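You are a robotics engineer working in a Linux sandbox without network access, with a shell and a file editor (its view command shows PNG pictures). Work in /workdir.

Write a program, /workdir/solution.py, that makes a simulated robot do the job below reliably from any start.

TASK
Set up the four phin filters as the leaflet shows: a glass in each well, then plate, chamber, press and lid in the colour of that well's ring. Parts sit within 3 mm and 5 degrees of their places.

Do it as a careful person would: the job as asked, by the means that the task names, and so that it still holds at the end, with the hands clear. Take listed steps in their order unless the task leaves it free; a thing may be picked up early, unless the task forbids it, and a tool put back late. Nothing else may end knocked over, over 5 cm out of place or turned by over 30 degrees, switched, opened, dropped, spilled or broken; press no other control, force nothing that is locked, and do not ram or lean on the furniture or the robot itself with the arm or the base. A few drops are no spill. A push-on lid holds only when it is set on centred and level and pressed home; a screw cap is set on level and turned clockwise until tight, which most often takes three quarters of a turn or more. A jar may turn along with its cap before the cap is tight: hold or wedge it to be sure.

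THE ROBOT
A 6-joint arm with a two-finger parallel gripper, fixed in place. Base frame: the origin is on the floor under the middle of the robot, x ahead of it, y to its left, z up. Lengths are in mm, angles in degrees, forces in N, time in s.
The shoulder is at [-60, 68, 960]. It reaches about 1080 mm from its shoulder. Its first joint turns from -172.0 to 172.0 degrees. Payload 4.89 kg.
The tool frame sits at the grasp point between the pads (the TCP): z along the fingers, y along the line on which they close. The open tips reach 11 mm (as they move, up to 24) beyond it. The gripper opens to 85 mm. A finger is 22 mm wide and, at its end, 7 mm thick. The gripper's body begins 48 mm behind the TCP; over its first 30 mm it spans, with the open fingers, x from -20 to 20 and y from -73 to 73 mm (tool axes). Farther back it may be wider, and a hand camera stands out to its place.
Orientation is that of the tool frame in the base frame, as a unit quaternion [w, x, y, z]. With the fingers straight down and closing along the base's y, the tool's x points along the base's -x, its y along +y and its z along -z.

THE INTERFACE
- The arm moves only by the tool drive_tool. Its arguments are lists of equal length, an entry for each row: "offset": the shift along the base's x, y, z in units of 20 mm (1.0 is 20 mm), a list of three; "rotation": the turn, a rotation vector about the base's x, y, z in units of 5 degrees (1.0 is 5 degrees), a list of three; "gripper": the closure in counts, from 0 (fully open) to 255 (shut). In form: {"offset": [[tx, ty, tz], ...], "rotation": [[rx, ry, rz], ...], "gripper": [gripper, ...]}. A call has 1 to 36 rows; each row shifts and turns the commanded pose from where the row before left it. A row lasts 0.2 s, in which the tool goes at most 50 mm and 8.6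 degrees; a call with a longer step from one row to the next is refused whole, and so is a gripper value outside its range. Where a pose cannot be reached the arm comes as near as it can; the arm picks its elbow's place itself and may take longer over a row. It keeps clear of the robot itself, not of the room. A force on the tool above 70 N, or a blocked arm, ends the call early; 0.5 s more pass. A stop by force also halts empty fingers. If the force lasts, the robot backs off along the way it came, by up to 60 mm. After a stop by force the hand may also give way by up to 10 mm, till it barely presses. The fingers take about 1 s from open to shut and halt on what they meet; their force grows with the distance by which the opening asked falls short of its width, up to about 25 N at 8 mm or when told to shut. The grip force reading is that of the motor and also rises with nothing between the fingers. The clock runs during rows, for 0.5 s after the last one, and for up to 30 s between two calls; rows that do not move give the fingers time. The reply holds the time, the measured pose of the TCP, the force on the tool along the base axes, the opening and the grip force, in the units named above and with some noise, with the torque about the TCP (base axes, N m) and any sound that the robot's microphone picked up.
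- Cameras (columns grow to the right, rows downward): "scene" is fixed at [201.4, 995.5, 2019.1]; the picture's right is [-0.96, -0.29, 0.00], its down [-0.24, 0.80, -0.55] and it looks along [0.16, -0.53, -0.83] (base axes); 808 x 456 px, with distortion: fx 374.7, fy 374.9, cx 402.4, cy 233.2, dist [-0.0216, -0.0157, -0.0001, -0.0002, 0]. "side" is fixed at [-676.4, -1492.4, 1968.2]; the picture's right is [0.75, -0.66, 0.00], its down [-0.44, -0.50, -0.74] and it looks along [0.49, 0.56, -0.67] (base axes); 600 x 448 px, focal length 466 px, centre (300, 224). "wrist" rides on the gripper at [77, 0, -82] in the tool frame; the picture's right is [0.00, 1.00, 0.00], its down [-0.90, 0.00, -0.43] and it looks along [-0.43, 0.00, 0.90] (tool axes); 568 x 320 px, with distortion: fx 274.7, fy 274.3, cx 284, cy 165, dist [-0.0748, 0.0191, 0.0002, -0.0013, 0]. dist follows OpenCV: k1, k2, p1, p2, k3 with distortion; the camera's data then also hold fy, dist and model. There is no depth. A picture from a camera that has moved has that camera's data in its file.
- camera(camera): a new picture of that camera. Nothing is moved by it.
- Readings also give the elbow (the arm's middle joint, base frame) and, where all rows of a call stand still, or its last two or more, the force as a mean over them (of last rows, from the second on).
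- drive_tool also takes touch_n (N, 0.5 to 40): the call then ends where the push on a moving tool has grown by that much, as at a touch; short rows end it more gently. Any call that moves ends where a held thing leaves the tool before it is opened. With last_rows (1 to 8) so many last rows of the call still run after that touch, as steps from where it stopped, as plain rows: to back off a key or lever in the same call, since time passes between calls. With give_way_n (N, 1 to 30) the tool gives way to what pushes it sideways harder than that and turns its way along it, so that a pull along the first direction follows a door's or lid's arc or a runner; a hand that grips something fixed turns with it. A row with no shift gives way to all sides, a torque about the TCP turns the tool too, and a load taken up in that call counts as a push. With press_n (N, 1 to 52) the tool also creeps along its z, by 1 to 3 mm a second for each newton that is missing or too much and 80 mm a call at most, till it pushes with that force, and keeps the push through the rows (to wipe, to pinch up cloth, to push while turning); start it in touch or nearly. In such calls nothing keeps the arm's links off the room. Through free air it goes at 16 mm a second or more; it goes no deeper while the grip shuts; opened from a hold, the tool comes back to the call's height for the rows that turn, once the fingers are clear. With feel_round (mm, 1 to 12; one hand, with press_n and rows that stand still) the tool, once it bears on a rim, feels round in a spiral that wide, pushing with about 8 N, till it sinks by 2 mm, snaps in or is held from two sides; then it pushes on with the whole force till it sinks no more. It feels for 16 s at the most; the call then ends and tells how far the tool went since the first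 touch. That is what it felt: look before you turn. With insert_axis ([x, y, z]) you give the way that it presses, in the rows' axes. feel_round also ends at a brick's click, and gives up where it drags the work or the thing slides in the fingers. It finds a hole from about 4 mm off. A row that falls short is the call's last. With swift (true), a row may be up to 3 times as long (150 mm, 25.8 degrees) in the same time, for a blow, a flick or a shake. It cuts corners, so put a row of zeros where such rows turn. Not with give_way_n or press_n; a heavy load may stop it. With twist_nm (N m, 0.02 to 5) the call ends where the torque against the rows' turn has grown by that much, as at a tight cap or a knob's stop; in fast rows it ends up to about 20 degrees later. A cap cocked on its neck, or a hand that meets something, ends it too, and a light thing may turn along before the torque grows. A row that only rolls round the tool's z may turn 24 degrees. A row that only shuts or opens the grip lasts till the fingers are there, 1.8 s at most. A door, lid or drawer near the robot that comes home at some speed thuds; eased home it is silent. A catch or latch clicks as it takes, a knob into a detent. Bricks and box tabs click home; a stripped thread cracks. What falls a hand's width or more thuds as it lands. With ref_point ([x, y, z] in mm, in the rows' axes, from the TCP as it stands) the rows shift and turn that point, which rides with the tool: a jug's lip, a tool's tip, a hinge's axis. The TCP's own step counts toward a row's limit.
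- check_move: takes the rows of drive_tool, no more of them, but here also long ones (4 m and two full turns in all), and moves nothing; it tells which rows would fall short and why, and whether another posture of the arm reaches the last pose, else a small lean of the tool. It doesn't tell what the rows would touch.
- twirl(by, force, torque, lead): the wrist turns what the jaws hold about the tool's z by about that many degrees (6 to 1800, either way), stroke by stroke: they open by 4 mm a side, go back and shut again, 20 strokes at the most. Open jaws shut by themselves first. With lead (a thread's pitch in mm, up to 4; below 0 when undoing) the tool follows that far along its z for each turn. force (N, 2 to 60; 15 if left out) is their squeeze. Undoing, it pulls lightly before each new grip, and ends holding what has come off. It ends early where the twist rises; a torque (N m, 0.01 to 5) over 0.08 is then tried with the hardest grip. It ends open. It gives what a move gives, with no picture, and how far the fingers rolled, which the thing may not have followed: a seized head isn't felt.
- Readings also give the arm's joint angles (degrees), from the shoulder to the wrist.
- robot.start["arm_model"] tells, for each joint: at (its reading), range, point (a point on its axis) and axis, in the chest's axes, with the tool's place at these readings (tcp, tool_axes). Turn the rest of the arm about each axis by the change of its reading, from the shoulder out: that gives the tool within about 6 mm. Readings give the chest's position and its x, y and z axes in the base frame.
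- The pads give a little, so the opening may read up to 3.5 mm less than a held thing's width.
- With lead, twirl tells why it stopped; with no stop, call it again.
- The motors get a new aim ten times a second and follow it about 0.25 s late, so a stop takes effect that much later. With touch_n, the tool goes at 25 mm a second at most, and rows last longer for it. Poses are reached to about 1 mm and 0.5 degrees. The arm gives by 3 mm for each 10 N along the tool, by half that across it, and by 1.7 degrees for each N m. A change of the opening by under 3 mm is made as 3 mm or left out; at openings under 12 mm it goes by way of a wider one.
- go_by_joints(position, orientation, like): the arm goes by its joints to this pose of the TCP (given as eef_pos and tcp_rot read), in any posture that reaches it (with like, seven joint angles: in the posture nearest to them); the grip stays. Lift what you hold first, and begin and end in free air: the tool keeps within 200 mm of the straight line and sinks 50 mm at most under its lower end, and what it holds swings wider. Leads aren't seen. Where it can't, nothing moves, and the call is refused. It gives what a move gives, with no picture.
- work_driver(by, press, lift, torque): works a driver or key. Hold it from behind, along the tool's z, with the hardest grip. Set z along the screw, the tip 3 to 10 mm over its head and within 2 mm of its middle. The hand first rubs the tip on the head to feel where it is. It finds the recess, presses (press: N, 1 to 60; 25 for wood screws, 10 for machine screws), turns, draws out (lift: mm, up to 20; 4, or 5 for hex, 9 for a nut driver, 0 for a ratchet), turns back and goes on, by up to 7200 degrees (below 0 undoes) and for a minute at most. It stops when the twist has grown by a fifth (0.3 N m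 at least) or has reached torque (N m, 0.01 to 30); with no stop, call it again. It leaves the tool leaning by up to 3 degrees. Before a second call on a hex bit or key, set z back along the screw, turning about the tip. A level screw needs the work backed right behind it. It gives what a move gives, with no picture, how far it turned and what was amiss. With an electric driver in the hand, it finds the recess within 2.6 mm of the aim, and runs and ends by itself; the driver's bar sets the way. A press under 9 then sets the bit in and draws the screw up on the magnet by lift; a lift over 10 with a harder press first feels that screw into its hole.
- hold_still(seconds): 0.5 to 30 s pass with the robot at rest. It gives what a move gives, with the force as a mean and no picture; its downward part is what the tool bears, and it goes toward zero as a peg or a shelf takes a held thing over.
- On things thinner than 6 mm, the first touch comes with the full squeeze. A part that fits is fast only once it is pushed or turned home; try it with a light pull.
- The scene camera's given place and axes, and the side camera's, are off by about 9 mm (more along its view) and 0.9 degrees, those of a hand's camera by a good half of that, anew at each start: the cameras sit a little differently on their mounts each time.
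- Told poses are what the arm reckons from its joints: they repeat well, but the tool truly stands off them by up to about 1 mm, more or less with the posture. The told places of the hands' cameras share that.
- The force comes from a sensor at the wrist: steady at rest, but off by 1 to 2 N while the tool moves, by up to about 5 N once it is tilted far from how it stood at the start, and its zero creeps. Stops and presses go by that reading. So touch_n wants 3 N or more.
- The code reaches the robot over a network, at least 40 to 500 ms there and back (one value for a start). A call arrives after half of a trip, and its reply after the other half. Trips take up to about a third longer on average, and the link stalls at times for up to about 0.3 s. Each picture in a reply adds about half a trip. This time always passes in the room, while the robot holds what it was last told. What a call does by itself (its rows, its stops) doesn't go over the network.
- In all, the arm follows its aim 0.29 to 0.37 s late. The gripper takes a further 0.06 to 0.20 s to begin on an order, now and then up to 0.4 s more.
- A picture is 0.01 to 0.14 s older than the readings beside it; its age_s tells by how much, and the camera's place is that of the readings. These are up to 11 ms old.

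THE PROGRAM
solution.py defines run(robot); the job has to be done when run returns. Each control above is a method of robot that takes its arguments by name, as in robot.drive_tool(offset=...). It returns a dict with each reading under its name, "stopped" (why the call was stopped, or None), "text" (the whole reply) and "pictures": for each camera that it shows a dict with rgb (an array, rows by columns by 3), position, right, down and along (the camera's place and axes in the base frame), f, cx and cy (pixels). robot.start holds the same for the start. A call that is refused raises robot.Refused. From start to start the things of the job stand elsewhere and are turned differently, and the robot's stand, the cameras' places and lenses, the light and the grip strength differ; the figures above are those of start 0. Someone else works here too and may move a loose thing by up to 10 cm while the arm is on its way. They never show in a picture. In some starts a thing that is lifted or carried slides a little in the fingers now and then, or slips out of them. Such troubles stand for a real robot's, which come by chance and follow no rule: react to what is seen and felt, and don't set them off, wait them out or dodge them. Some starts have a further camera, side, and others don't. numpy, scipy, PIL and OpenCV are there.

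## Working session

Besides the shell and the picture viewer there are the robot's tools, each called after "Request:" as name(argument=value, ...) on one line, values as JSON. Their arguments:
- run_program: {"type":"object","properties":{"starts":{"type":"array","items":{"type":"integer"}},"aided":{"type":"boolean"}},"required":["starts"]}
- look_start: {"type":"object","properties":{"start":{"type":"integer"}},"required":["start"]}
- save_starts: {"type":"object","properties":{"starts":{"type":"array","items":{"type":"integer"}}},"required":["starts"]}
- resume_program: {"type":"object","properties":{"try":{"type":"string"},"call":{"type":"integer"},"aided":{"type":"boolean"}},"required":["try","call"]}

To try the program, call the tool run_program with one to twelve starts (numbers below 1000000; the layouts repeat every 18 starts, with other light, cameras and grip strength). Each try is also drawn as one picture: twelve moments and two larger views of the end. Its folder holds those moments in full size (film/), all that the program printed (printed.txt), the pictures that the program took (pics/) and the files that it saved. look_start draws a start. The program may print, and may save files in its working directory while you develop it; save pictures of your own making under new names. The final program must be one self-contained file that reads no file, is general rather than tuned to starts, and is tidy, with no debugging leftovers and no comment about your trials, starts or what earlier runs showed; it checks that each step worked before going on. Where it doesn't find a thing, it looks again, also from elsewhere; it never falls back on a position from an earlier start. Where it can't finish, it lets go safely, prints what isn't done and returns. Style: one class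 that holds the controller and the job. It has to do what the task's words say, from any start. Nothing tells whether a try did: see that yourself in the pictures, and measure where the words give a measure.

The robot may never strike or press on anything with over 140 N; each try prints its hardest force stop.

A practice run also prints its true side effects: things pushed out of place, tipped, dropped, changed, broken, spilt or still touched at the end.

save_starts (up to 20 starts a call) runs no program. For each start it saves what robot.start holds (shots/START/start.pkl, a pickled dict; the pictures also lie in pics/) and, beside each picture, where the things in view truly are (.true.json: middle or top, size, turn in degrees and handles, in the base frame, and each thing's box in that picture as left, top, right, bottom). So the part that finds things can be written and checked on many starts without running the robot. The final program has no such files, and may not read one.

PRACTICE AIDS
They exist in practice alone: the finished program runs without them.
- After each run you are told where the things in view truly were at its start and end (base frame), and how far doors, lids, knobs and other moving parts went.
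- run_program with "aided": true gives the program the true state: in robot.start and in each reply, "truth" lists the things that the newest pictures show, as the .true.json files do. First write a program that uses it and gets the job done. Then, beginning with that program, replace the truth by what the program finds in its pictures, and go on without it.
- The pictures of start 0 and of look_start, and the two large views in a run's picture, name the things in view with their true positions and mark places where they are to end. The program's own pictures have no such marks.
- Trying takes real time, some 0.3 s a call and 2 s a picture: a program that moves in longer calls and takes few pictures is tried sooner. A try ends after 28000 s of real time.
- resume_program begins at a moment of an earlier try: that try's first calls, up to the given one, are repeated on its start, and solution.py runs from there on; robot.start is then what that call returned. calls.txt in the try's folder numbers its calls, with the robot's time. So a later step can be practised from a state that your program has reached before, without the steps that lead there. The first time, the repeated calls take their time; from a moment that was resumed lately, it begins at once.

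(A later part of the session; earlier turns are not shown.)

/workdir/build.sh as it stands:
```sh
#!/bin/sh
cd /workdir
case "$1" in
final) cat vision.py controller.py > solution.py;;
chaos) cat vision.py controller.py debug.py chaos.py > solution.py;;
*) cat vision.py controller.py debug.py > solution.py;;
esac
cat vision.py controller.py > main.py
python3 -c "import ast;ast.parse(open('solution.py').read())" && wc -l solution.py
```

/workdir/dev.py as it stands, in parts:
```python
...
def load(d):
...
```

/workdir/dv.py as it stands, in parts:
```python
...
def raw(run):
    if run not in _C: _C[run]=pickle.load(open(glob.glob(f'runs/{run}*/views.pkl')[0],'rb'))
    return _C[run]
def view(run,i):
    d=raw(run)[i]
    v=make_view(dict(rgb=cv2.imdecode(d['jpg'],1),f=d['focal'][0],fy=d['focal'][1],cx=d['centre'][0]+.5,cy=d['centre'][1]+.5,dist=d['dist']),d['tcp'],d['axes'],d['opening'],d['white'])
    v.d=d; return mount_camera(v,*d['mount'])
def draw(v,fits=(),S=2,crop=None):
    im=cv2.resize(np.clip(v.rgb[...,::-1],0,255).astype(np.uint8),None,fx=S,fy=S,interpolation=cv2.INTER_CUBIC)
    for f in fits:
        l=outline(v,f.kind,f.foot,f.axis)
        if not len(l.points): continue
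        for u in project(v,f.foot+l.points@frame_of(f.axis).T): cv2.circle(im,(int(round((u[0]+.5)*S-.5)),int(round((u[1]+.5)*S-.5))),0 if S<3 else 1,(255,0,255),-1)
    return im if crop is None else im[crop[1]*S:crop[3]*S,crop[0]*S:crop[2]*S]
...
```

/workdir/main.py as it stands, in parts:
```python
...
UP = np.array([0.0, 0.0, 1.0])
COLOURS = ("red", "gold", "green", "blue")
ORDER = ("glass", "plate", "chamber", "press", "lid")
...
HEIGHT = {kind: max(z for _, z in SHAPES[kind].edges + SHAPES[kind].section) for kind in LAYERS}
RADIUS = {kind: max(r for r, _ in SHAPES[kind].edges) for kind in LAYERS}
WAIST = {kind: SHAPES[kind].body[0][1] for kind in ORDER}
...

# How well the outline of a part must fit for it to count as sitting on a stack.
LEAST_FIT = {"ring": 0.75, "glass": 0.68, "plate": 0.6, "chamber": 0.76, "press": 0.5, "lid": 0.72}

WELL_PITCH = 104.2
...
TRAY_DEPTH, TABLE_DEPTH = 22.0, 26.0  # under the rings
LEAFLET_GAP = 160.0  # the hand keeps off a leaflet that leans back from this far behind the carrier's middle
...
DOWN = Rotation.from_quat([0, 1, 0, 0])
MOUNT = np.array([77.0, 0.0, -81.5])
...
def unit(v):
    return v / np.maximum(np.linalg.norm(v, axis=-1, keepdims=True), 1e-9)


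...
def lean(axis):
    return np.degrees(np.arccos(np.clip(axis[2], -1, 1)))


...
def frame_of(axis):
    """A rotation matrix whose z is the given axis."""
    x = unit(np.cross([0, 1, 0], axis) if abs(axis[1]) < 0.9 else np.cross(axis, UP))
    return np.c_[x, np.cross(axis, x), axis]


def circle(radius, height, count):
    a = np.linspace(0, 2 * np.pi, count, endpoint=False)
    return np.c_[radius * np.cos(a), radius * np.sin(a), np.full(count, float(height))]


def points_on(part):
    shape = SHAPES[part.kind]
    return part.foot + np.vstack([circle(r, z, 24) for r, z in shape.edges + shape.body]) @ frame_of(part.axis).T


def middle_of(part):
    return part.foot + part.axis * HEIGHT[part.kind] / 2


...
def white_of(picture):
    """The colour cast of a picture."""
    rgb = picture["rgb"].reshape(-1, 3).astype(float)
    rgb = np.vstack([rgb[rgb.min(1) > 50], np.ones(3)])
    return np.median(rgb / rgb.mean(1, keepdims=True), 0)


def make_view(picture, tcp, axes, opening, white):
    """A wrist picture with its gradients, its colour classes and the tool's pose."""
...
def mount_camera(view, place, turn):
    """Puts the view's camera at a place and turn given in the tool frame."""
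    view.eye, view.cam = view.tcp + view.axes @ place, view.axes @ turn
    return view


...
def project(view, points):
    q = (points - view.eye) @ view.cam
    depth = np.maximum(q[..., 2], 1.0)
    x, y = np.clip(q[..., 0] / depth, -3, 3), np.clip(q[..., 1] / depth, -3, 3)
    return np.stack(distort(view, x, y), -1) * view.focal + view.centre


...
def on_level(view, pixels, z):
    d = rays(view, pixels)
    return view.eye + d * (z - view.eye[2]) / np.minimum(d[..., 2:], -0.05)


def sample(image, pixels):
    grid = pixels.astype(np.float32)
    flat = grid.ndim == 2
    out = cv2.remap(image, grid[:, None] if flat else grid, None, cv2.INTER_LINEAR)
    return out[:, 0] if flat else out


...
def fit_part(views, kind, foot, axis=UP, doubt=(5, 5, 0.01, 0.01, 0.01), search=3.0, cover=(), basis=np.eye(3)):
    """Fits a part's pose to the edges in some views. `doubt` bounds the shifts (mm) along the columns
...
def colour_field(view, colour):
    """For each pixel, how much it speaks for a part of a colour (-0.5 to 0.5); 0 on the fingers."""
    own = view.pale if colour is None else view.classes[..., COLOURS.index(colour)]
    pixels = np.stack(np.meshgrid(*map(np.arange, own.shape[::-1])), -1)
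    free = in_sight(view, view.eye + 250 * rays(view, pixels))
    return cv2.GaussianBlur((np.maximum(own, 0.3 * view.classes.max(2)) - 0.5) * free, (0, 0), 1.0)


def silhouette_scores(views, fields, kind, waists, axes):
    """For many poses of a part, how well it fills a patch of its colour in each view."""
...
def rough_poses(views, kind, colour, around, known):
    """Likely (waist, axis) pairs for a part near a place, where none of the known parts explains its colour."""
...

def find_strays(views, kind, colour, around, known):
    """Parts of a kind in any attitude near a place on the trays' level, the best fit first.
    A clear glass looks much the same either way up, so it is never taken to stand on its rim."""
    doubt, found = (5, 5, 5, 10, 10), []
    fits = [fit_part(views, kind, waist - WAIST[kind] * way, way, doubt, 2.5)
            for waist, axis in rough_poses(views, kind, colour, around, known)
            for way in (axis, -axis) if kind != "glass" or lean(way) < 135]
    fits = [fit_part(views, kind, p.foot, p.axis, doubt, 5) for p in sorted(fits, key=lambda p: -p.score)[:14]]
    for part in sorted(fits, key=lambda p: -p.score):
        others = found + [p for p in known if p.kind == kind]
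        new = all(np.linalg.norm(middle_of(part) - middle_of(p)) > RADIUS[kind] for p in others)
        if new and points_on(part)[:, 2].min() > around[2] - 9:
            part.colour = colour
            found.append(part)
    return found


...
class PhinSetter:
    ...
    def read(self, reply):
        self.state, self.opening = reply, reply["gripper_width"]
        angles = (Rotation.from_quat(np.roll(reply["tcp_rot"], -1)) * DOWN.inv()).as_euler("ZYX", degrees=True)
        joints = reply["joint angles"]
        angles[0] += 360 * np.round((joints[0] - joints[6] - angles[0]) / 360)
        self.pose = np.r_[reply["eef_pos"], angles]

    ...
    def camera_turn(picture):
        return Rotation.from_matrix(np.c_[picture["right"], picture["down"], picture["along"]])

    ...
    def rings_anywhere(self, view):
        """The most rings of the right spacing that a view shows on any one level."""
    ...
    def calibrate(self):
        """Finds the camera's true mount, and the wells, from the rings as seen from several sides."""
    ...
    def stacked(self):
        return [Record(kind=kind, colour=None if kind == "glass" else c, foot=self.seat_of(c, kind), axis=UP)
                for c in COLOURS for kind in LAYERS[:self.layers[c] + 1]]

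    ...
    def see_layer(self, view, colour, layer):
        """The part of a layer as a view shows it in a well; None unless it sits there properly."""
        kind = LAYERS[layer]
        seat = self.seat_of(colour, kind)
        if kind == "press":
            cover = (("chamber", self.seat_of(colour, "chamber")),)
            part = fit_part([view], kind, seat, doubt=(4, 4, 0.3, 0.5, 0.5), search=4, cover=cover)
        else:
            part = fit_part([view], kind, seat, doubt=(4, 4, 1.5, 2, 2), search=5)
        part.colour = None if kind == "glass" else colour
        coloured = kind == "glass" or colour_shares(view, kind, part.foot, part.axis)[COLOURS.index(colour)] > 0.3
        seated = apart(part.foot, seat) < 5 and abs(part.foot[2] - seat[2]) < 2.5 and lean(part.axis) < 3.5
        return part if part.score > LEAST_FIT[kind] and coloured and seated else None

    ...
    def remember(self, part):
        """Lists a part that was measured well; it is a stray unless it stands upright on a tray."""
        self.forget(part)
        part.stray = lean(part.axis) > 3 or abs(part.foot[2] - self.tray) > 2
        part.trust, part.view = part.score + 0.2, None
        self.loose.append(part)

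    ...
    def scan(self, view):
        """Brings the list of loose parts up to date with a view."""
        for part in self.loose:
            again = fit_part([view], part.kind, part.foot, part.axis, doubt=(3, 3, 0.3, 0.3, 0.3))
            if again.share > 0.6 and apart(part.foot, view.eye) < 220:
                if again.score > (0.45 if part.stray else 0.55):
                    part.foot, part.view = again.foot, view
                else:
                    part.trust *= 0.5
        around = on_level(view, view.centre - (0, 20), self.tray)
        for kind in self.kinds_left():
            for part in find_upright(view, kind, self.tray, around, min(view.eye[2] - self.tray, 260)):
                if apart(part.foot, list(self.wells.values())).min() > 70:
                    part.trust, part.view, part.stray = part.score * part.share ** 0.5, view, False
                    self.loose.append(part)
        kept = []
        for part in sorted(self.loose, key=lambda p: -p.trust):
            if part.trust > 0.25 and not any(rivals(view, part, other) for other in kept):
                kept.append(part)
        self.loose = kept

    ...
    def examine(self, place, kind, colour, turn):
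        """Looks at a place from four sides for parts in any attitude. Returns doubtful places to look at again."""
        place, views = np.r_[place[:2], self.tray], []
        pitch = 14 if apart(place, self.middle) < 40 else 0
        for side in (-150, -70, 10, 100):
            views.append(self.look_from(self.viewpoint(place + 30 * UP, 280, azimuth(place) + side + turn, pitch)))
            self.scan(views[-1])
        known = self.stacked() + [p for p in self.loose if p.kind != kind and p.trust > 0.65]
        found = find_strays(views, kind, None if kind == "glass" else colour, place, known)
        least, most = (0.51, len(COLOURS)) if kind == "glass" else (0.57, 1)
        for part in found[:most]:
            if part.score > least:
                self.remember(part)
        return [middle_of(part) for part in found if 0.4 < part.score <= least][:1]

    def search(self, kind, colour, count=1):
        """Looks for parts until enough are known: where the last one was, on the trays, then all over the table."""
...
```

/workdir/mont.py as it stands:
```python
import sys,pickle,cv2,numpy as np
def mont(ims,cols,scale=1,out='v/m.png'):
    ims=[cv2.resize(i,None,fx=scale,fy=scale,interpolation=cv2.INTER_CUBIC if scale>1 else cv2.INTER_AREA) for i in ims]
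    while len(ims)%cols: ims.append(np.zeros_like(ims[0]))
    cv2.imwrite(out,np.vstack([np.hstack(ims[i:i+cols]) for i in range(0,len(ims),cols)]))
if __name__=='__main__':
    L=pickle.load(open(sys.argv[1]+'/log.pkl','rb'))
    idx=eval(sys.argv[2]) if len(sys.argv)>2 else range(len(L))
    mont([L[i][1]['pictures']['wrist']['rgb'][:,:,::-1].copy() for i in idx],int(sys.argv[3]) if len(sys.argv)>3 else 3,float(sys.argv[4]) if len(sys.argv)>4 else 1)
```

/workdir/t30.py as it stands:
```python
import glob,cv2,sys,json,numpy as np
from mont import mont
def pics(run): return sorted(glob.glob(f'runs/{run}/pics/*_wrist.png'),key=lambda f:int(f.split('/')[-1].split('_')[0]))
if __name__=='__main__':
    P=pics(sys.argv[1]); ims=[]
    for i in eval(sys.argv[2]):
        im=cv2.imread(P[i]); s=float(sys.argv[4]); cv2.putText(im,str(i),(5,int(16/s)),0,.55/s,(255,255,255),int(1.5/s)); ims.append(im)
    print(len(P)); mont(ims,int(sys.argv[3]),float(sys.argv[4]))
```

View /workdir/v/m.png

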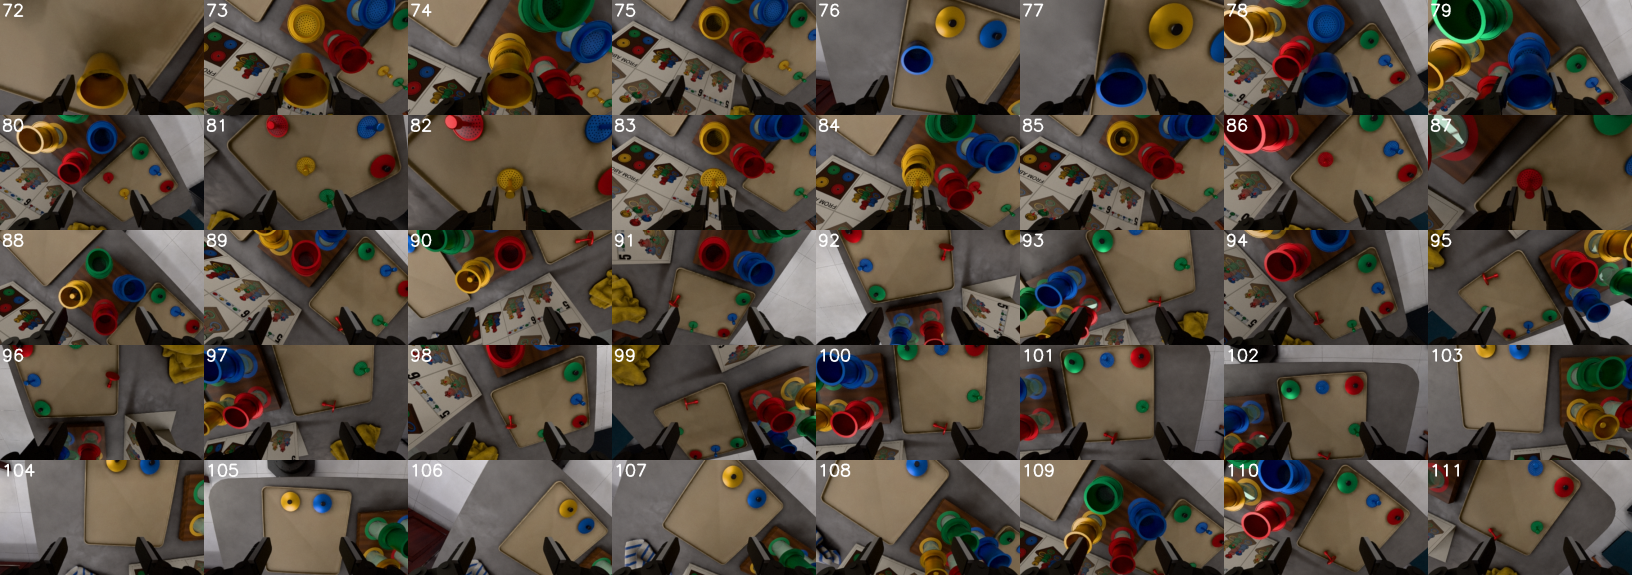

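```bash
cd /workdir && cat > off.py <<'EOF'
from dv import *
import json
from t30 import pics
class Fake(PhinSetter):
    def __init__(self,run):
        self.P=pics(run); self.i=0
        p=self.pic(0); self.told_turn=DOWN.inv()*self.camera_turn(p); self.mount=(MOUNT,self.told_turn.as_matrix()); self.white=None
        self.loose=[]; self.held=None; self.grasps=[]; self.vacated=[]; self.tries=Counter(); self.layers=dict.fromkeys(COLOURS,0); self.opening=85
        while True:
            v=self.look(); r=self.rings_anywhere(v)
            if len(r)==4: break
        self.wells,self.white=r,v.white; self.leaflet=self.middle+(LEAFLET_GAP,0,-TABLE_DEPTH); self.calibrate()
    def pic(self,i):
        p=json.load(open(self.P[i][:-3]+'json')); p['rgb']=cv2.imread(self.P[i])[...,::-1]; return p
    def move(self,*a): pass
    def at(self,i):
        p=self.pic(i); white=white_of(p) if self.white is None else self.white
        axes=(self.camera_turn(p)*self.told_turn.inv()).as_matrix()
        v=make_view(p,np.array(p['position'])-axes@MOUNT,axes,self.opening,white); v.white=white
        return mount_camera(v,*self.mount)
    def look(self): self.i+=1; return self.at(self.i)
EOF
cat > t31.py <<'EOF'
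from off import *
j=Fake('021_start144010'); print(j.mount[0],j.wells); j.layers=dict(red=3,gold=4,green=3,blue=3)
pickle.dump(j,open('j144010.pkl','wb'))
ims=[]
for a,place in ((92,(531,600)),(96,(597,621))):
    vs=[j.at(i) for i in range(a,a+4)]
    for v in vs: j.scan(v)
    known=j.stacked()+[p for p in j.loose if p.kind!='press' and p.trust>.65]
    print([(p.colour,p.kind,p.foot.round()) for p in j.loose])
    rp=rough_poses(vs,'press','red',np.r_[place,j.tray],known); print([ (w.round(),a.round(1)) for w,a in rp[:5]])
    F=find_strays(vs,'press','red',np.r_[place,j.tray],known)
    print([(middle_of(p).round(),p.axis,round(p.score,2),points_on(p)[:,2].min().round()) for p in F[:4]])
    for v in vs:
        u=project(v,np.array([619,692,747.])).astype(int); u=np.clip(u,35,(568-35,320-35))
        ims.append(draw(v,F[:1],5,(u[0]-35,u[1]-35,u[0]+35,u[1]+35)))
mont(ims,4,1)
EOF
python3 t31.py
```

```text
[ 76.95   1.3  -85.07] {'red': array([556.1 , 475.77, 756.22]), 'gold': array([563.27, 371.99, 756.22]), 'green': array([459.5 , 364.84, 756.22]), 'blue': array([452.31, 468.53, 756.22])}
[('green', 'lid', array([384., 593., 733.])), ('red', 'lid', array([372., 789., 733.])), ('blue', 'press', array([378., 690., 734.])), ('green', 'press', array([520., 799., 735.]))]
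[(array([558., 483., 845.]), array([-0.2,  0.7, -0.7])), (array([544., 490., 827.]), array([ 1. ,  0.3, -0.1])), (array([560., 481., 845.]), array([ 0.4,  0.6, -0.6])), (array([549., 492., 827.]), array([ 1. , -0.1, -0.1])), (array([381., 778., 756.]), array([-0.5,  0.1, -0.9]))]
[(array([396., 775., 773.]), array([ 0.44, -0.04,  0.9 ]), np.float64(0.29), np.float64(745.0)), (array([550., 467., 862.]), array([-0.45, -0.64,  0.61]), np.float64(0.22), np.float64(833.0)), (array([576., 484., 804.]), array([ 0.43, -0.28, -0.86]), np.float64(0.22), np.float64(783.0)), (array([560., 460., 780.]), array([-0.06,  0.91,  0.42]), np.float64(0.21), np.float64(752.0))]
[('green', 'lid', array([383., 592., 733.])), ('red', 'lid', array([372., 789., 733.])), ('blue', 'press', array([378., 690., 734.])), ('green', 'press', array([520., 799., 735.]))]
[(array([560., 483., 845.]), array([ 0.1,  0.7, -0.7])), (array([561., 479., 844.]), array([ 0.5,  0.5, -0.7])), (array([556., 477., 836.]), array([ 0.7,  0.6, -0.4])), (array([558., 476., 838.]), array([ 0.2,  0.8, -0.5])), (array([562., 478., 840.]), array([-0.1,  0.8, -0.6]))]
[(array([568., 482., 807.]), array([ 0.02, -0.43, -0.9 ]), np.float64(0.24), np.float64(786.0)), (array([593., 476., 810.]), array([ 0.87, -0.23, -0.43]), np.float64(0.22), np.float64(796.0)), (array([557., 488., 827.]), array([-0.88,  0.08,  0.46]), np.float64(0.21), np.float64(799.0)), (array([542., 488., 808.]), array([-0.51, -0.28, -0.81]), np.float64(0.21), np.float64(788.0))]
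```

View /workdir/v/m.png

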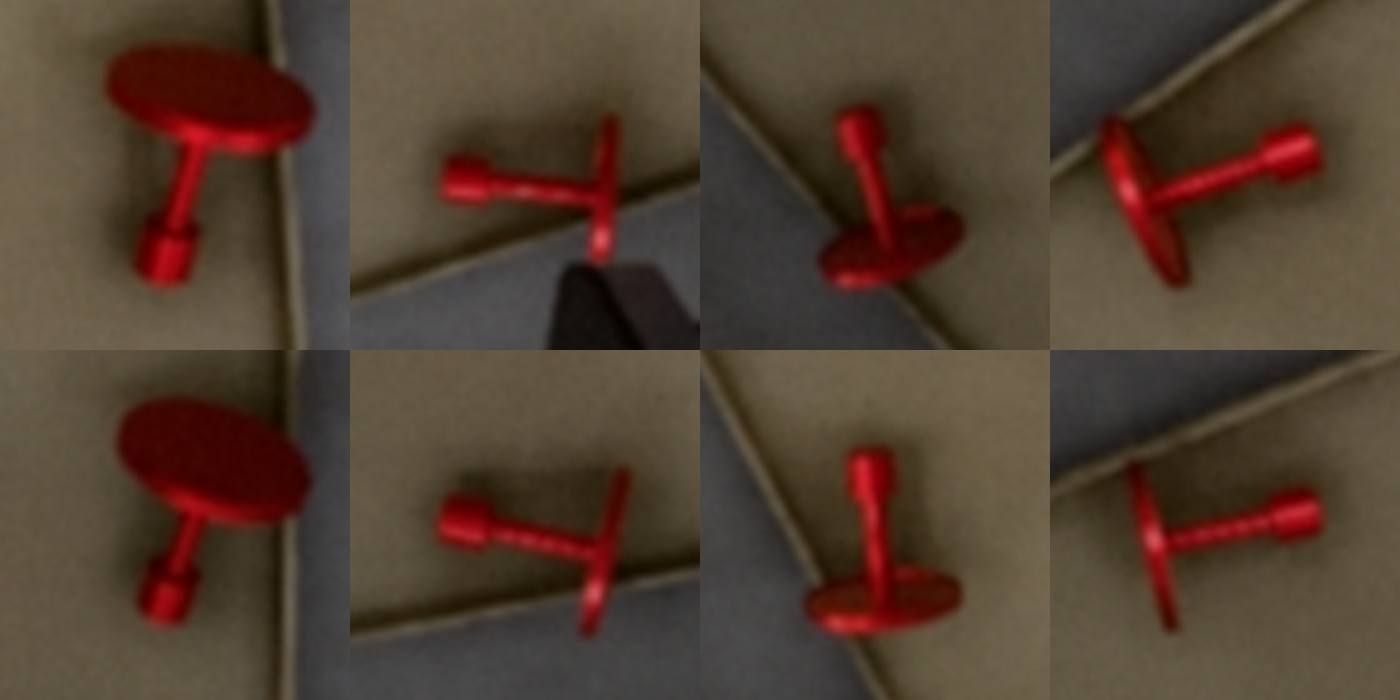

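```bash
cd /workdir && grep -l "cases.pkl" *.py; python3 - <<'EOF'
import re,glob
from collections import Counter
n=0;c=Counter()
for f in sorted(glob.glob('/workdir/runs/0[12]*/log.txt')):
    run=f.split('/')[-2]
    if int(run[:3])<13: continue
    k=sum(l.startswith('   strays') for l in open(f))
    if k: c[run]=k
print(sum(c.values()),dict(c))
EOF
grep -B1 -A1 "strays" runs/020_start8307/log.txt | cut -c1-150 | head; df -h /workdir | tail -1
```

```text
t17.py
t18.py
t19.py
t22.py
629 {'013_start12': 1, '013_start16': 1, '013_start18': 1, '014_start20': 3, '014_start21': 9, '014_start23': 72, '014_start25': 3, '014_start28': 3, '014_start29': 4, '014_start32': 114, '014_start34': 208, '015_start36': 4, '015_start37': 10, '015_start38': 3, '015_start40': 66, '015_start41': 18, '015_start43': 13, '015_start44': 3, '015_start45': 42, '015_start48': 42, '015_start49': 3, '017_start102': 4, '020_start5304': 1, '020_start8307': 1}
1069.2 p128 scan 0.4s 2 re-li(532,727)0.91
   strays re-li(532,726,734,t1)0.85
1083.5 p129 layer red press ok d [0.3 0.5 0. ] lean 0.0 sc 0.57 sh 1.00 
/dev/vda        252G   12G   71G  14% /
```

```bash
cd /workdir && cat > t32.py <<'EOF'
from off import *
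import re,h
K={k[:2]:k for k in ORDER}; C={c[:2]:c for c in COLOURS}; C['']=None
cases=[]
def centre(vs,tray): return np.r_[np.mean([on_level(v,v.centre,tray+30) for v in vs],0)[:2],tray]
for f in sorted(glob.glob('runs/0[12]*/log.txt')):
    run=f.split('/')[-2]
    if int(run[:3])<13: continue
    L=open(f).read().split('\n'); seen=[]; miss=0
    for n,l in enumerate(L):
        m=re.match(r'   strays (\w*)-(\w\w)\((-?\d+),(-?\d+),(\d+),t(\d+)\)([\d.]+)',l)
        if not m: continue
        i=int(re.search(r' p(\d+) ',L[n-1]).group(1)); pos=np.array(m.group(3,4,5),float); sc=float(m.group(7))
        key=(m.group(1),m.group(2))
        if sc<.57:
            miss+=1
            if miss>2: continue
        else:
            miss=0
            if sum(k==key and np.linalg.norm(p-pos)<8 for k,p in seen)>=2: continue
            seen.append((key,pos))
        vs=[view(run+'/../'+run,k) for k in range(i-3,i+1)]; j=h.job(run+'/../'+run,i)
        for v in vs: j.scan(v)
        kind=K[m.group(2)]
        known=j.stacked()+[p for p in j.loose if p.kind!=kind and p.trust>.65]
        for p in known: p.view=None
        cases.append(dict(run=run,i=i,kind=kind,colour=C[m.group(1)],around=centre(vs,j.tray),known=known,pos=pos,sc=sc,tilt=int(m.group(6))))
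    _=globals()['raw'].__globals__['_C'].clear()
j=pickle.load(open('j144010.pkl','rb'))
for a in (92,96,120,124,128,164,168):
    vs=[j.at(i) for i in range(a,a+4)]
    for v in vs: j.scan(v)
    known=j.stacked()+[p for p in j.loose if p.kind!='press' and p.trust>.65]
    cases.append(dict(run='off',i=a+3,kind='press',colour='red',around=centre(vs,j.tray),known=[Record(kind=p.kind,colour=p.colour,foot=p.foot,axis=p.axis) for p in known],pos=np.array([619,692,747.]),sc=0,tilt=0))
pickle.dump(cases,open('cases2.pkl','wb')); print(len(cases),Counter((c['kind'],c['sc']>.57) for c in cases))
EOF
sed -i "s#runs/{run}\*/views.pkl#runs/{run.split(\"/\")[0]}/views.pkl#" dv.py; sed -i "s/run+'\/..\/'+run/run/g" t32.py; OMP_NUM_THREADS=1 timeout 570 python3 t32.py
```

```text
108 Counter({('chamber', False): 26, ('glass', True): 22, ('press', True): 14, ('chamber', True): 12, ('press', False): 12, ('plate', True): 8, ('lid', True): 7, ('lid', False): 3, ('plate', False): 2, ('glass', False): 2})
```

```bash
cd /workdir && cat > t33.py <<'EOF'
from off import *
import main, dv
from multiprocessing import Pool
def crowding(places):
    """For each place, how many of those before it lie in the same square of the table."""
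    _, square = np.unique(np.floor(places[:, :2] / 60), axis=0, return_inverse=True)
    return np.array([np.count_nonzero(square[:i] == s) for i, s in enumerate(square)])
def make(pen,mask):
  def rough_poses(views, kind, colour, around, known):
    fields, chance = [colour_field(v, colour) for v in views], np.random.default_rng(0)
    grid = around + np.mgrid[-220:221:5, -220:221:5, 0:180:5].reshape(3, -1, 36).transpose(1, 2, 0)
    hull = grid[np.mean([sample(f, project(v, grid)) for v, f in zip(views, fields)], 0) > 0.3]
    for part in known:
        if part.colour == colour:
            x, y, z = ((hull - part.foot) @ frame_of(part.axis)).T
            hull = hull[(np.hypot(x, y) > RADIUS[part.kind]) | (z < -15) | (z > HEIGHT[part.kind] + 3)]
    if not len(hull):
        return []
    if mask:
        for v,f in zip(views,fields):
            m=np.ones_like(f)
            for part in known:
                if part.colour == colour:
                    cv2.fillConvexPoly(m,cv2.convexHull(project(v,points_on(part)).round().astype(np.int32)),mask)
            f*=np.where(f>0,cv2.GaussianBlur(m,(0,0),2),1)
    _, square, counts = np.unique(np.floor(hull[:, :2] / 60), axis=0, return_inverse=True, return_counts=True)
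    w=1/counts[square]**.7 
    waists, axes = chance.choice(hull,1000,p=w/w.sum()), unit(chance.normal(size=(1000, 3)))
    for spread in np.geomspace(6, 0.7, 12):
        noise = chance.normal(size=(2, 32, len(axes), 3)) * spread * (np.arange(32) > 0)[:, None, None]
        waists, axes = (waists + noise[0]).reshape(-1, 3), unit(axes + noise[1] / 16).reshape(-1, 3)
        scores = silhouette_scores(views, fields, kind, waists, axes)
        order = np.argsort(-scores)
        _, best_in_cell = np.unique(np.floor(np.c_[waists / 24, axes / 0.7][order]), axis=0, return_index=True)
        kept = order[np.sort(best_in_cell)]
        kept = kept[np.argsort(pen * crowding(waists[kept]) - scores[kept])[:150]]
        waists, axes = waists[kept], axes[kept]
    poses = []
    for waist, axis in zip(waists, axes):
        if all(np.linalg.norm(waist - w) + 30 * np.linalg.norm(axis - a) > 12 for w, a in poses):
            poses.append((waist, axis))
    return poses[:20]
  return rough_poses
V={'old':main.rough_poses,'p05':make(.05,0),'p15':make(.15,0),'m':make(0,.3),'mp05':make(.05,.3)}
cases=pickle.load(open('cases2.pkl','rb')); J=pickle.load(open('j144010.pkl','rb'))
def one(n):
    c=cases[n]
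    if c['run'] not in dv._C: dv._C.clear()
    vs=[J.at(i) if c['run']=='off' else view(c['run'],i) for i in range(c['i']-3,c['i']+1)]
    out={}
    for name in sys.argv[2].split(','):
        main.rough_poses=V[name]; t=time.process_time()
        F=main.find_strays(vs,c['kind'],c['colour'],c['around'],c['known'])
        out[name]=(F[0].score,F[0].foot,lean(F[0].axis),time.process_time()-t) if F else (0,np.zeros(3),0,0)
    return n,out
if __name__=='__main__':
    R={}
    with Pool(2) as p:
        for n,o in p.imap(one,eval(sys.argv[1]),2):
            c=cases[n]; R[n]=o
            print(n,c['run'][-7:],c['i'],c['kind'][:2],'%.2f'%c['sc'],' | '.join('%.2f d%3.0f t%3.0f'%(s,np.linalg.norm(f-c['pos']),l) for s,f,l,t in o.values()),flush=True)
    pickle.dump(R,open('res33.pkl','wb'))
    for k in o: print(k,sum(r[k][0]>.57 for r in R.values()),'%.1fs'%np.mean([r[k][3] for r in R.values()]))
EOF
OMP_NUM_THREADS=1 timeout 570 python3 t33.py "range(101,108)" old,p05,p15,m,mp05
```

```text
101 off 95 pr 0.00 0.34 d256 t116 | 0.50 d 20 t111 | 0.50 d 20 t111 | 0.50 d 20 t111 | 0.50 d 20 t111
102 off 99 pr 0.00 0.26 d229 t148 | 0.56 d 20 t111 | 0.55 d 20 t111 | 0.56 d 20 t111 | 0.56 d 20 t111
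103 off 123 pr 0.00 0.32 d272 t  8 | 0.23 d274 t 36 | 0.26 d239 t114 | 0.24 d274 t 36 | 0.30 d240 t 54
104 off 127 pr 0.00 0.23 d240 t  1 | 0.23 d240 t  1 | 0.22 d244 t150 | 0.23 d244 t  9 | 0.22 d220 t102
105 off 131 pr 0.00 0.23 d228 t161 | 0.21 d230 t136 | 0.19 d229 t143 | 0.20 d226 t154 | 0.21 d228 t 23
106 off 167 pr 0.00 0.33 d261 t113 | 0.51 d 20 t111 | 0.51 d 20 t111 | 0.50 d 20 t112 | 0.51 d 20 t111
107 off 171 pr 0.00 0.25 d228 t145 | 0.55 d 21 t111 | 0.55 d 21 t111 | 0.55 d 21 t111 | 0.55 d 21 t111
old 0 7.7s
p05 0 7.3s
p15 0 7.5s
m 0 7.9s
mp05 0 7.5s
```

```bash
cd /workdir && (OMP_NUM_THREADS=1 nohup python3 t33.py "range(0,101)" old,p05,mp05 > o33.txt 2>&1 &) ; cat > t34.py <<'EOF'
from t33 import *
main.rough_poses=V['mp05']; ims=[]
for n in (101,):
    c=cases[n]; vs=[J.at(i) for i in range(c['i']-3,c['i']+1)]
    F=main.find_strays(vs,c['kind'],c['colour'],c['around'],c['known']); print([(middle_of(p),p.axis,p.score) for p in F[:2]])
    for v in vs:
        u=project(v,np.array([619,692,747.])).astype(int); u=np.clip(u,35,(568-35,320-35))
        ims.append(draw(v,F[:1],5,(u[0]-35,u[1]-35,u[0]+35,u[1]+35)))
        p=fit_part([v],'press',F[0].foot,F[0].axis,(3,3,.3,.3,.3)); print(p.score,p.share,p.foot-F[0].foot)
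mont(ims,4,1)
EOF
OMP_NUM_THREADS=1 python3 t34.py
```

```text
[(array([620.19, 690.63, 747.6 ]), array([-0.22, -0.91, -0.36]), np.float64(0.49817689405101095)), (array([628.48, 725.65, 761.23]), array([0.23, 0.91, 0.35]), np.float64(0.3895336684413002))]
0.6710853217878506 1.0 [-0.22 -0.05 -0.09]
0.3917664178091048 0.7225806451612903 [ 1.96  0.25 -0.05]
0.53461294580908 1.0 [ 0.45  0.17 -0.06]
0.4444255859028376 1.0 [ 0.05 -0.13 -0.07]
```

View /workdir/v/m.png

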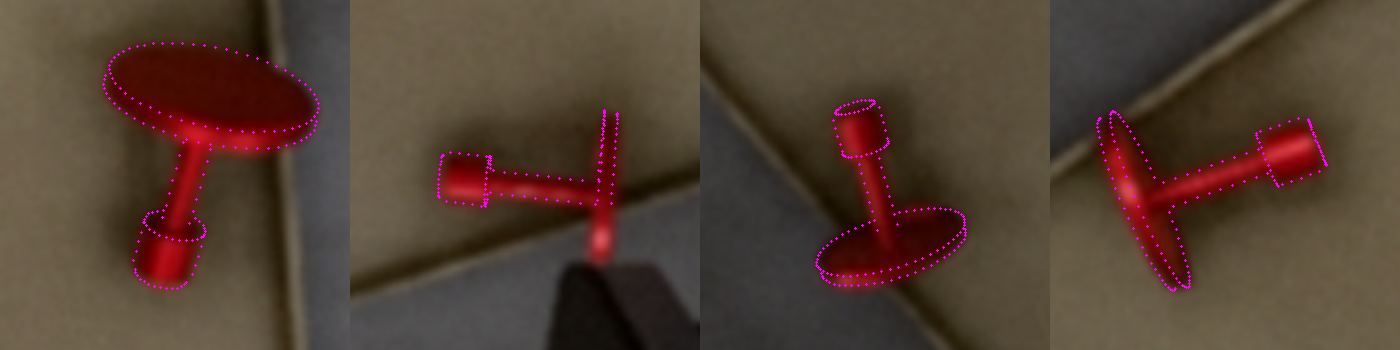

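```bash
cd /workdir && sleep 575; wc -l o33.txt
```

```text
34 o33.txt
```

```bash
cd /workdir && for i in $(seq 57); do grep -q "^mp05" o33.txt && break; sleep 10; done; wc -l o33.txt; tail -3 o33.txt
```

```text
62 o33.txt
59 start41 117 ch 0.40 0.44 d 35 t131 | 0.47 d 77 t  3 | 0.64 d193 t 62
60 start41 121 ch 0.45 0.48 d  6 t  7 | 0.42 d 63 t131 | 0.44 d 14 t 12
61 start41 173 ch 0.72 0.72 d  1 t 61 | 0.72 d  1 t 61 | 0.72 d  1 t 61
```

```bash
cd /workdir && for i in $(seq 57); do grep -q "^mp05" o33.txt && break; sleep 10; done; wc -l o33.txt
```

```text
88 o33.txt
```

```bash
cd /workdir && for i in $(seq 57); do grep -q "^mp05" o33.txt && break; sleep 10; done; tail -3 o33.txt; python3 - <<'EOF'
import pickle,numpy as np
from main import *
R=pickle.load(open('res33.pkl','rb')); C=pickle.load(open('cases2.pkl','rb'))
L=open('o33.txt').read().split('\n')
same=0
for n,o in R.items():
    s=[v[0] for v in o.values()]
    if max(s)-min(s)<.03 and min(s)>.6: same+=1; continue
    if max(s)<.42: continue
    print(L[n].replace('start',''))
print('same',same)
EOF
```

```text
old 60 12.6s
p05 72 12.4s
mp05 77 12.1s
5 21 68 ch 0.47 0.48 d  8 t131 | 0.47 d  8 t131 | 0.47 d  8 t131
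6 21 72 ch 0.48 0.43 d 60 t130 | 0.49 d  8 t  5 | 0.43 d 20 t 13
7 21 112 ch 0.73 0.56 d  3 t 88 | 0.33 d 43 t 60 | 0.33 d 43 t 60
11 23 53 pl 0.67 0.67 d  1 t  1 | 0.44 d 12 t138 | 0.42 d  4 t 44
13 23 104 pr 0.25 0.24 d 29 t104 | 0.33 d 80 t  9 | 0.47 d 81 t  1
15 25 111 ch 0.48 0.48 d  2 t134 | 0.90 d170 t  0 | 0.90 d170 t  0
18 28 93 ch 0.51 0.51 d  1 t130 | 0.87 d147 t  0 | 0.87 d147 t  0
23 29 147 li 0.89 0.37 d137 t127 | 0.89 d  0 t  0 | 0.89 d  0 t  0
26 32 136 li 0.30 0.26 d 21 t 91 | 0.48 d107 t142 | 0.48 d107 t142
27 32 140 li 0.50 0.50 d  0 t142 | 0.50 d  0 t142 | 0.41 d  3 t133
28 32 770 li 0.57 0.46 d  4 t133 | 0.58 d  0 t142 | 0.46 d  4 t133
30 34 88 ch 0.47 0.47 d  0 t  4 | 0.42 d 60 t130 | 0.41 d 61 t130
31 34 160 ch 0.60 0.63 d  4 t178 | 0.63 d  4 t178 | 0.35 d 28 t152
33 34 205 ch 0.43 0.44 d 16 t129 | 0.42 d 17 t130 | 0.41 d  6 t126
37 36 127 pr 0.47 0.47 d  0 t  1 | 0.47 d  0 t  1 | 0.47 d  0 t  1
41 37 110 pr 0.25 0.24 d102 t142 | 0.22 d 57 t 96 | 0.78 d301 t112
42 37 114 pr 0.25 0.25 d  3 t 60 | 0.24 d 33 t135 | 0.75 d264 t111
53 40 203 pl 0.50 0.50 d  1 t155 | 0.50 d  1 t155 | 0.50 d  1 t155
54 40 207 pl 0.43 0.43 d  0 t155 | 0.43 d 73 t177 | 0.43 d  0 t155
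55 41 29 gl 0.60 0.60 d  0 t 86 | 0.69 d184 t  0 | 0.69 d184 t  0
59 41 117 ch 0.40 0.44 d 35 t131 | 0.47 d 77 t  3 | 0.64 d193 t 62
60 41 121 ch 0.45 0.48 d  6 t  7 | 0.42 d 63 t131 | 0.44 d 14 t 12
62 43 64 ch 0.43 0.42 d  7 t131 | 0.43 d  6 t131 | 0.43 d  6 t131
63 43 68 ch 0.43 0.47 d  8 t  6 | 0.44 d 45 t160 | 0.39 d 61 t132
66 43 182 pr 0.60 0.35 d  9 t154 | 0.39 d  8 t171 | 0.60 d  1 t148
71 45 68 ch 0.50 0.49 d 46 t122 | 0.47 d 10 t123 | 0.75 d100 t  4
72 45 72 ch 0.48 0.50 d 64 t 16 | 0.67 d107 t  0 | 0.67 d107 t  0
74 45 131 ch 0.54 0.52 d 11 t128 | 0.74 d 93 t  1 | 0.73 d 91 t  3
75 45 135 ch 0.67 0.67 d  0 t  0 | 0.48 d 95 t156 | 0.66 d  0 t  0
76 45 146 ch 0.54 0.53 d  9 t138 | 0.74 d 84 t  2 | 0.74 d 83 t  3
77 45 150 ch 0.46 0.52 d 62 t 10 | 0.66 d105 t  0 | 0.66 d105 t  0
78 45 209 ch 0.54 0.52 d  6 t144 | 0.75 d 95 t  3 | 0.74 d 95 t  3
79 45 213 ch 0.50 0.50 d 62 t 12 | 0.67 d100 t  0 | 0.67 d100 t  0
80 45 256 ch 0.52 0.52 d  0 t130 | 0.74 d 98 t  2 | 0.74 d 98 t  2
83 45 339 ch 0.49 0.50 d 42 t123 | 0.73 d101 t  2 | 0.73 d102 t  3
84 45 343 ch 0.50 0.50 d  1 t  7 | 0.47 d 62 t127 | 0.61 d 66 t  0
85 45 386 ch 0.51 0.54 d 11 t137 | 0.74 d 96 t  3 | 0.75 d 96 t  2
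86 45 390 ch 0.51 0.45 d 61 t125 | 0.62 d 56 t  0 | 0.62 d 56 t  0
89 48 108 ch 0.44 0.44 d  0 t177 | 0.44 d  0 t177 | 0.44 d  0 t177
90 48 136 ch 0.44 0.45 d  5 t176 | 0.44 d  1 t175 | 0.45 d  5 t176
92 49 34 gl 0.59 0.59 d  0 t 79 | 0.62 d135 t  0 | 0.61 d135 t  0
96 tart102 41 gl 0.53 0.54 d  0 t 93 | 0.53 d  1 t 93 | 0.53 d  1 t 93
97 tart102 45 gl 0.55 0.55 d  0 t 93 | 0.56 d  0 t 93 | 0.56 d  0 t 93
98 tart102 69 gl 0.58 0.57 d  0 t 93 | 0.58 d  0 t 93 | 0.58 d  0 t 93
same 54
```

```bash
cd /workdir && cat > t35.py <<'EOF'
from off import *
R=pickle.load(open('res33.pkl','rb')); C=pickle.load(open('cases2.pkl','rb')); ims=[]
for n in (74,84,59,41,13,26,66,11,7,31):
    c=C[n]; s,f,l,_=R[n]['mp05'] if n not in (11,7,31) else R[n]['old']
    vs=[view(c['run'],i) for i in range(c['i']-3,c['i']+1)]
    v=min(vs,key=lambda v:np.linalg.norm(project(v,f)-(284,120)))
    u=np.clip(project(v,f).astype(int),80,(568-80,320-80))
    im=draw(v,[],2); q=project(v,f)*2; cv2.circle(im,tuple(q.astype(int)),5,(255,0,255),-1)
    im=im[2*u[1]-160:2*u[1]+160,2*u[0]-160:2*u[0]+160].copy(); cv2.putText(im,'%d %s %s %.2f z%.0f'%(n,c['colour'],c['kind'],s,f[2]),(3,15),0,.5,(255,255,255),2); ims.append(im)
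mont(ims,5,1)
EOF
python3 t35.py
```

```text
(no output)
```

View /workdir/v/m.png

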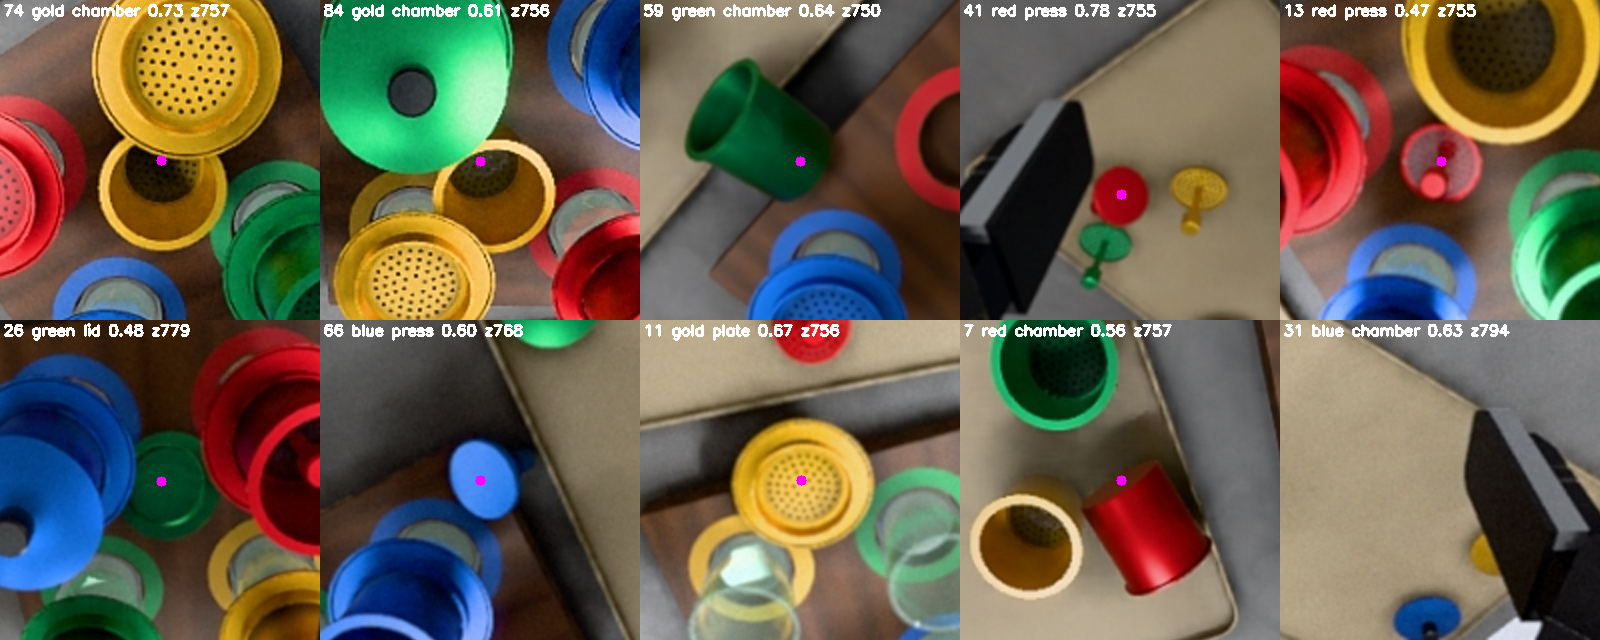

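```bash
cd /workdir && cat > t36.py <<'EOF'
from t33 import *
R=pickle.load(open('res33.pkl','rb'))
for n in (7,11,75,84):
    c=cases[n]; vs=[view(c['run'],i) for i in range(c['i']-3,c['i']+1)]; kind=c['kind']
    main.rough_poses=V['old' if n!=84 else 'mp05']; T=main.find_strays(vs,kind,c['colour'],c['around'],c['known'])[0]
    w0=T.foot+WAIST[kind]*T.axis
    for name in ('old','mp05'):
        P=V[name](vs,kind,c['colour'],c['around'],c['known'])
        d=[(k,round(np.linalg.norm(w-w0),1),round(np.degrees(np.arccos(min(1,abs(a@T.axis)))))) for k,(w,a) in enumerate(P)]
        print(n,name,'%.2f'%T.score,[tuple(map(float,x)) for x in d if x[1]<25][:7])
EOF
OMP_NUM_THREADS=1 python3 t36.py
```

```text
7 old 0.56 [(0.0, 2.5, 86.0), (1.0, 12.8, 53.0), (2.0, 11.6, 82.0), (3.0, 15.3, 63.0), (4.0, 7.1, 90.0), (5.0, 16.1, 41.0), (6.0, 11.7, 79.0)]
7 mp05 0.56 [(0.0, 4.3, 84.0), (1.0, 12.8, 53.0), (2.0, 16.9, 63.0), (3.0, 10.1, 89.0), (4.0, 4.3, 89.0), (5.0, 14.8, 37.0), (6.0, 12.2, 77.0)]
11 old 0.67 [(0.0, 8.0, 54.0), (1.0, 6.5, 51.0), (2.0, 4.4, 43.0), (3.0, 17.1, 77.0), (4.0, 16.8, 66.0), (5.0, 9.0, 42.0), (6.0, 15.1, 87.0)]
11 mp05 0.67 [(0.0, 7.3, 54.0), (1.0, 7.0, 52.0), (2.0, 24.6, 89.0), (3.0, 6.7, 44.0), (4.0, 21.1, 85.0), (5.0, 22.0, 84.0), (6.0, 20.9, 88.0)]
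75 old 0.67 [(9.0, 17.8, 87.0), (16.0, 3.4, 11.0)]
75 mp05 0.67 [(0.0, 17.0, 88.0), (1.0, 3.6, 11.0), (2.0, 6.0, 26.0), (4.0, 8.4, 30.0), (5.0, 11.3, 51.0), (7.0, 17.2, 90.0), (8.0, 10.6, 27.0)]
84 old 0.61 []
84 mp05 0.61 [(0.0, 14.8, 89.0), (1.0, 5.4, 30.0), (7.0, 9.8, 29.0), (18.0, 5.0, 12.0)]
```

```bash
cd /workdir && cp vision.py vision_v2.py && cp controller.py controller_v2.py && python3 - <<'EOF'
s=open('vision.py').read()
def rep(s,a,b):
    assert s.count(a)==1,a
    return s.replace(a,b)
a=s.index('def rough_poses('); b=s.index('def find_strays(')
s=s[:a]+'''def dimmed(view, field, parts):
    """A colour field in which the patches of some known parts count for little."""
    weight = np.ones_like(field)
    for part in parts:
        cv2.fillConvexPoly(weight, cv2.convexHull(project(view, points_on(part)).round().astype(np.int32)), 0.3)
    return np.where(field > 0, field * cv2.GaussianBlur(weight, (0, 0), 2), field)


def squares(places):
    """For each place, the number of the table's square that it lies over."""
    return np.unique(np.floor(places[:, :2] / 60), axis=0, return_inverse=True)[1].ravel()


def crowding(places):
    """For each place, how many of those before it lie over the same square."""
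    square = squares(places)
    return np.array([np.count_nonzero(square[:i] == s) for i, s in enumerate(square)])


def rough_poses(views, kind, colour, around, known):
    """Likely (waist, axis) pairs for a part near a place, where none of the known parts explains its colour.
    Each square of the table gets a share of the guesses, so that a large patch doesn't crowd out a thin part."""
    fields, chance = [colour_field(v, colour) for v in views], np.random.default_rng(0)
    grid = around + np.mgrid[-220:221:5, -220:221:5, 0:180:5].reshape(3, -1, 36).transpose(1, 2, 0)
    hull = grid[np.mean([sample(f, project(v, grid)) for v, f in zip(views, fields)], 0) > 0.3]
    alike = [part for part in known if part.colour == colour]
    for part in alike:
        x, y, z = ((hull - part.foot) @ frame_of(part.axis)).T
        hull = hull[(np.hypot(x, y) > RADIUS[part.kind]) | (z < -15) | (z > HEIGHT[part.kind] + 3)]
    if not len(hull):
        return []
    fields, square = [dimmed(v, f, alike) for v, f in zip(views, fields)], squares(hull)
    odds = np.bincount(square)[square] ** -0.7
    waists, axes = chance.choice(hull, 1000, p=odds / odds.sum()), unit(chance.normal(size=(1000, 3)))
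    for spread in np.geomspace(6, 0.7, 12):
        noise = chance.normal(size=(2, 32, len(axes), 3)) * spread * (np.arange(32) > 0)[:, None, None]
        waists, axes = (waists + noise[0]).reshape(-1, 3), unit(axes + noise[1] / 16).reshape(-1, 3)
        scores = silhouette_scores(views, fields, kind, waists, axes)
        order = np.argsort(-scores)
        _, best_in_cell = np.unique(np.floor(np.c_[waists / 24, axes / 0.7][order]), axis=0, return_index=True)
        kept = order[np.sort(best_in_cell)]
        kept = kept[np.argsort(0.05 * crowding(waists[kept]) - scores[kept])[:150]]
        waists, axes = waists[kept], axes[kept]
    poses = []
    for waist, axis in zip(waists, axes):
        if all(np.linalg.norm(waist - w) + 30 * np.linalg.norm(axis - a) > 12 for w, a in poses):
            poses.append((waist, axis))
    at_rest = [UP, *circle(1, 0, 12)[:6]]
    return poses[:20] + list(product(waists[crowding(waists) == 0][:2], at_rest))


'''+s[b:]
s=rep(s,'''    fits = [fit_part(views, kind, p.foot, p.axis, doubt, 5) for p in sorted(fits, key=lambda p: -p.score)[:14]]
''','''    for count in (20, 6):
        fits.sort(key=lambda p: -p.score)
        fits += [fit_part(views, kind, p.foot, p.axis, doubt, 5) for p in fits[:count]]
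''')
s=rep(s,'''# How well the outline of a part must fit for it to count as sitting on a stack.
LEAST_FIT = {"ring": 0.75, "glass": 0.68, "plate": 0.6, "chamber": 0.76, "press": 0.5, "lid": 0.72}
''','''# How well the outline of a part must fit for it to count as sitting on a stack, and as found astray.
SEATED_FIT = {"ring": 0.75, "glass": 0.68, "plate": 0.6, "chamber": 0.76, "press": 0.5, "lid": 0.72}
STRAY_FIT = {"glass": 0.51, "plate": 0.55, "chamber": 0.57, "press": 0.45, "lid": 0.5}
''')
open('vision.py','w').write(s)
s=open('controller.py').read()
s=rep(s,'LEAST_FIT[kind]','SEATED_FIT[kind]')
s=rep(s,'''        least, most = (0.51, len(COLOURS)) if kind == "glass" else (0.57, 1)
        for part in found[:most]:
            if part.score > least:
                self.remember(part)
        return [middle_of(part) for part in found if 0.4 < part.score <= least][:1]
''','''        for part in found if kind == "glass" else found[:1]:
            if part.score > STRAY_FIT[kind]:
                self.remember(part)
        return [middle_of(part) for part in found if 0 <= STRAY_FIT[kind] - part.score < 0.13][:1]
''')
s=rep(s,'(0.45 if part.stray else 0.55)','(0.4 if part.stray else 0.55)')
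open('controller.py','w').write(s)
EOF
./build.sh; awk 'length>120' main.py; cp res33.pkl res33_a.pkl; sed -i "s/V={'old':main.rough_poses,/V={'new':main.rough_poses,/" t33.py; (OMP_NUM_THREADS=1 nohup python3 t33.py "range(108)" new > o33b.txt 2>&1 &); sleep 560; wc -l o33b.txt
```

```text
1355 solution.py
44 o33b.txt
```

```bash
cd /workdir && for i in $(seq 57); do grep -q "^new" o33b.txt && break; sleep 10; done; tail -1 o33b.txt; python3 - <<'EOF'
import pickle,numpy as np
from main import *
A=pickle.load(open('res33_a.pkl','rb')); B=pickle.load(open('res33.pkl','rb')); C=pickle.load(open('cases2.pkl','rb'))
ok=0
for n,o in B.items():
    s,f,l,t=o['new']; k=C[n]['kind']
    best=max(A[n].values(),key=lambda v:v[0]) if n in A else (0,f,0,0)
    ok+=s>STRAY_FIT[k]
    if abs(s-best[0])>.04 and max(s,best[0])>STRAY_FIT[k]-.05 or abs(s-STRAY_FIT[k])<.05:
        print(n,C[n]['run'][-2:],k[:2],'new %.2f t%.0f'%(s,l),f.round(),'prev %.2f t%.0f d%.0f'%(best[0],best[2],np.linalg.norm(f-best[1])))
print(ok)
EOF
```

```text
93 start49 53 gl 0.70 0.70 d  0 t  1Traceback (most recent call last):
  File "<stdin>", line 6, in <module>
KeyError: 'new'
```

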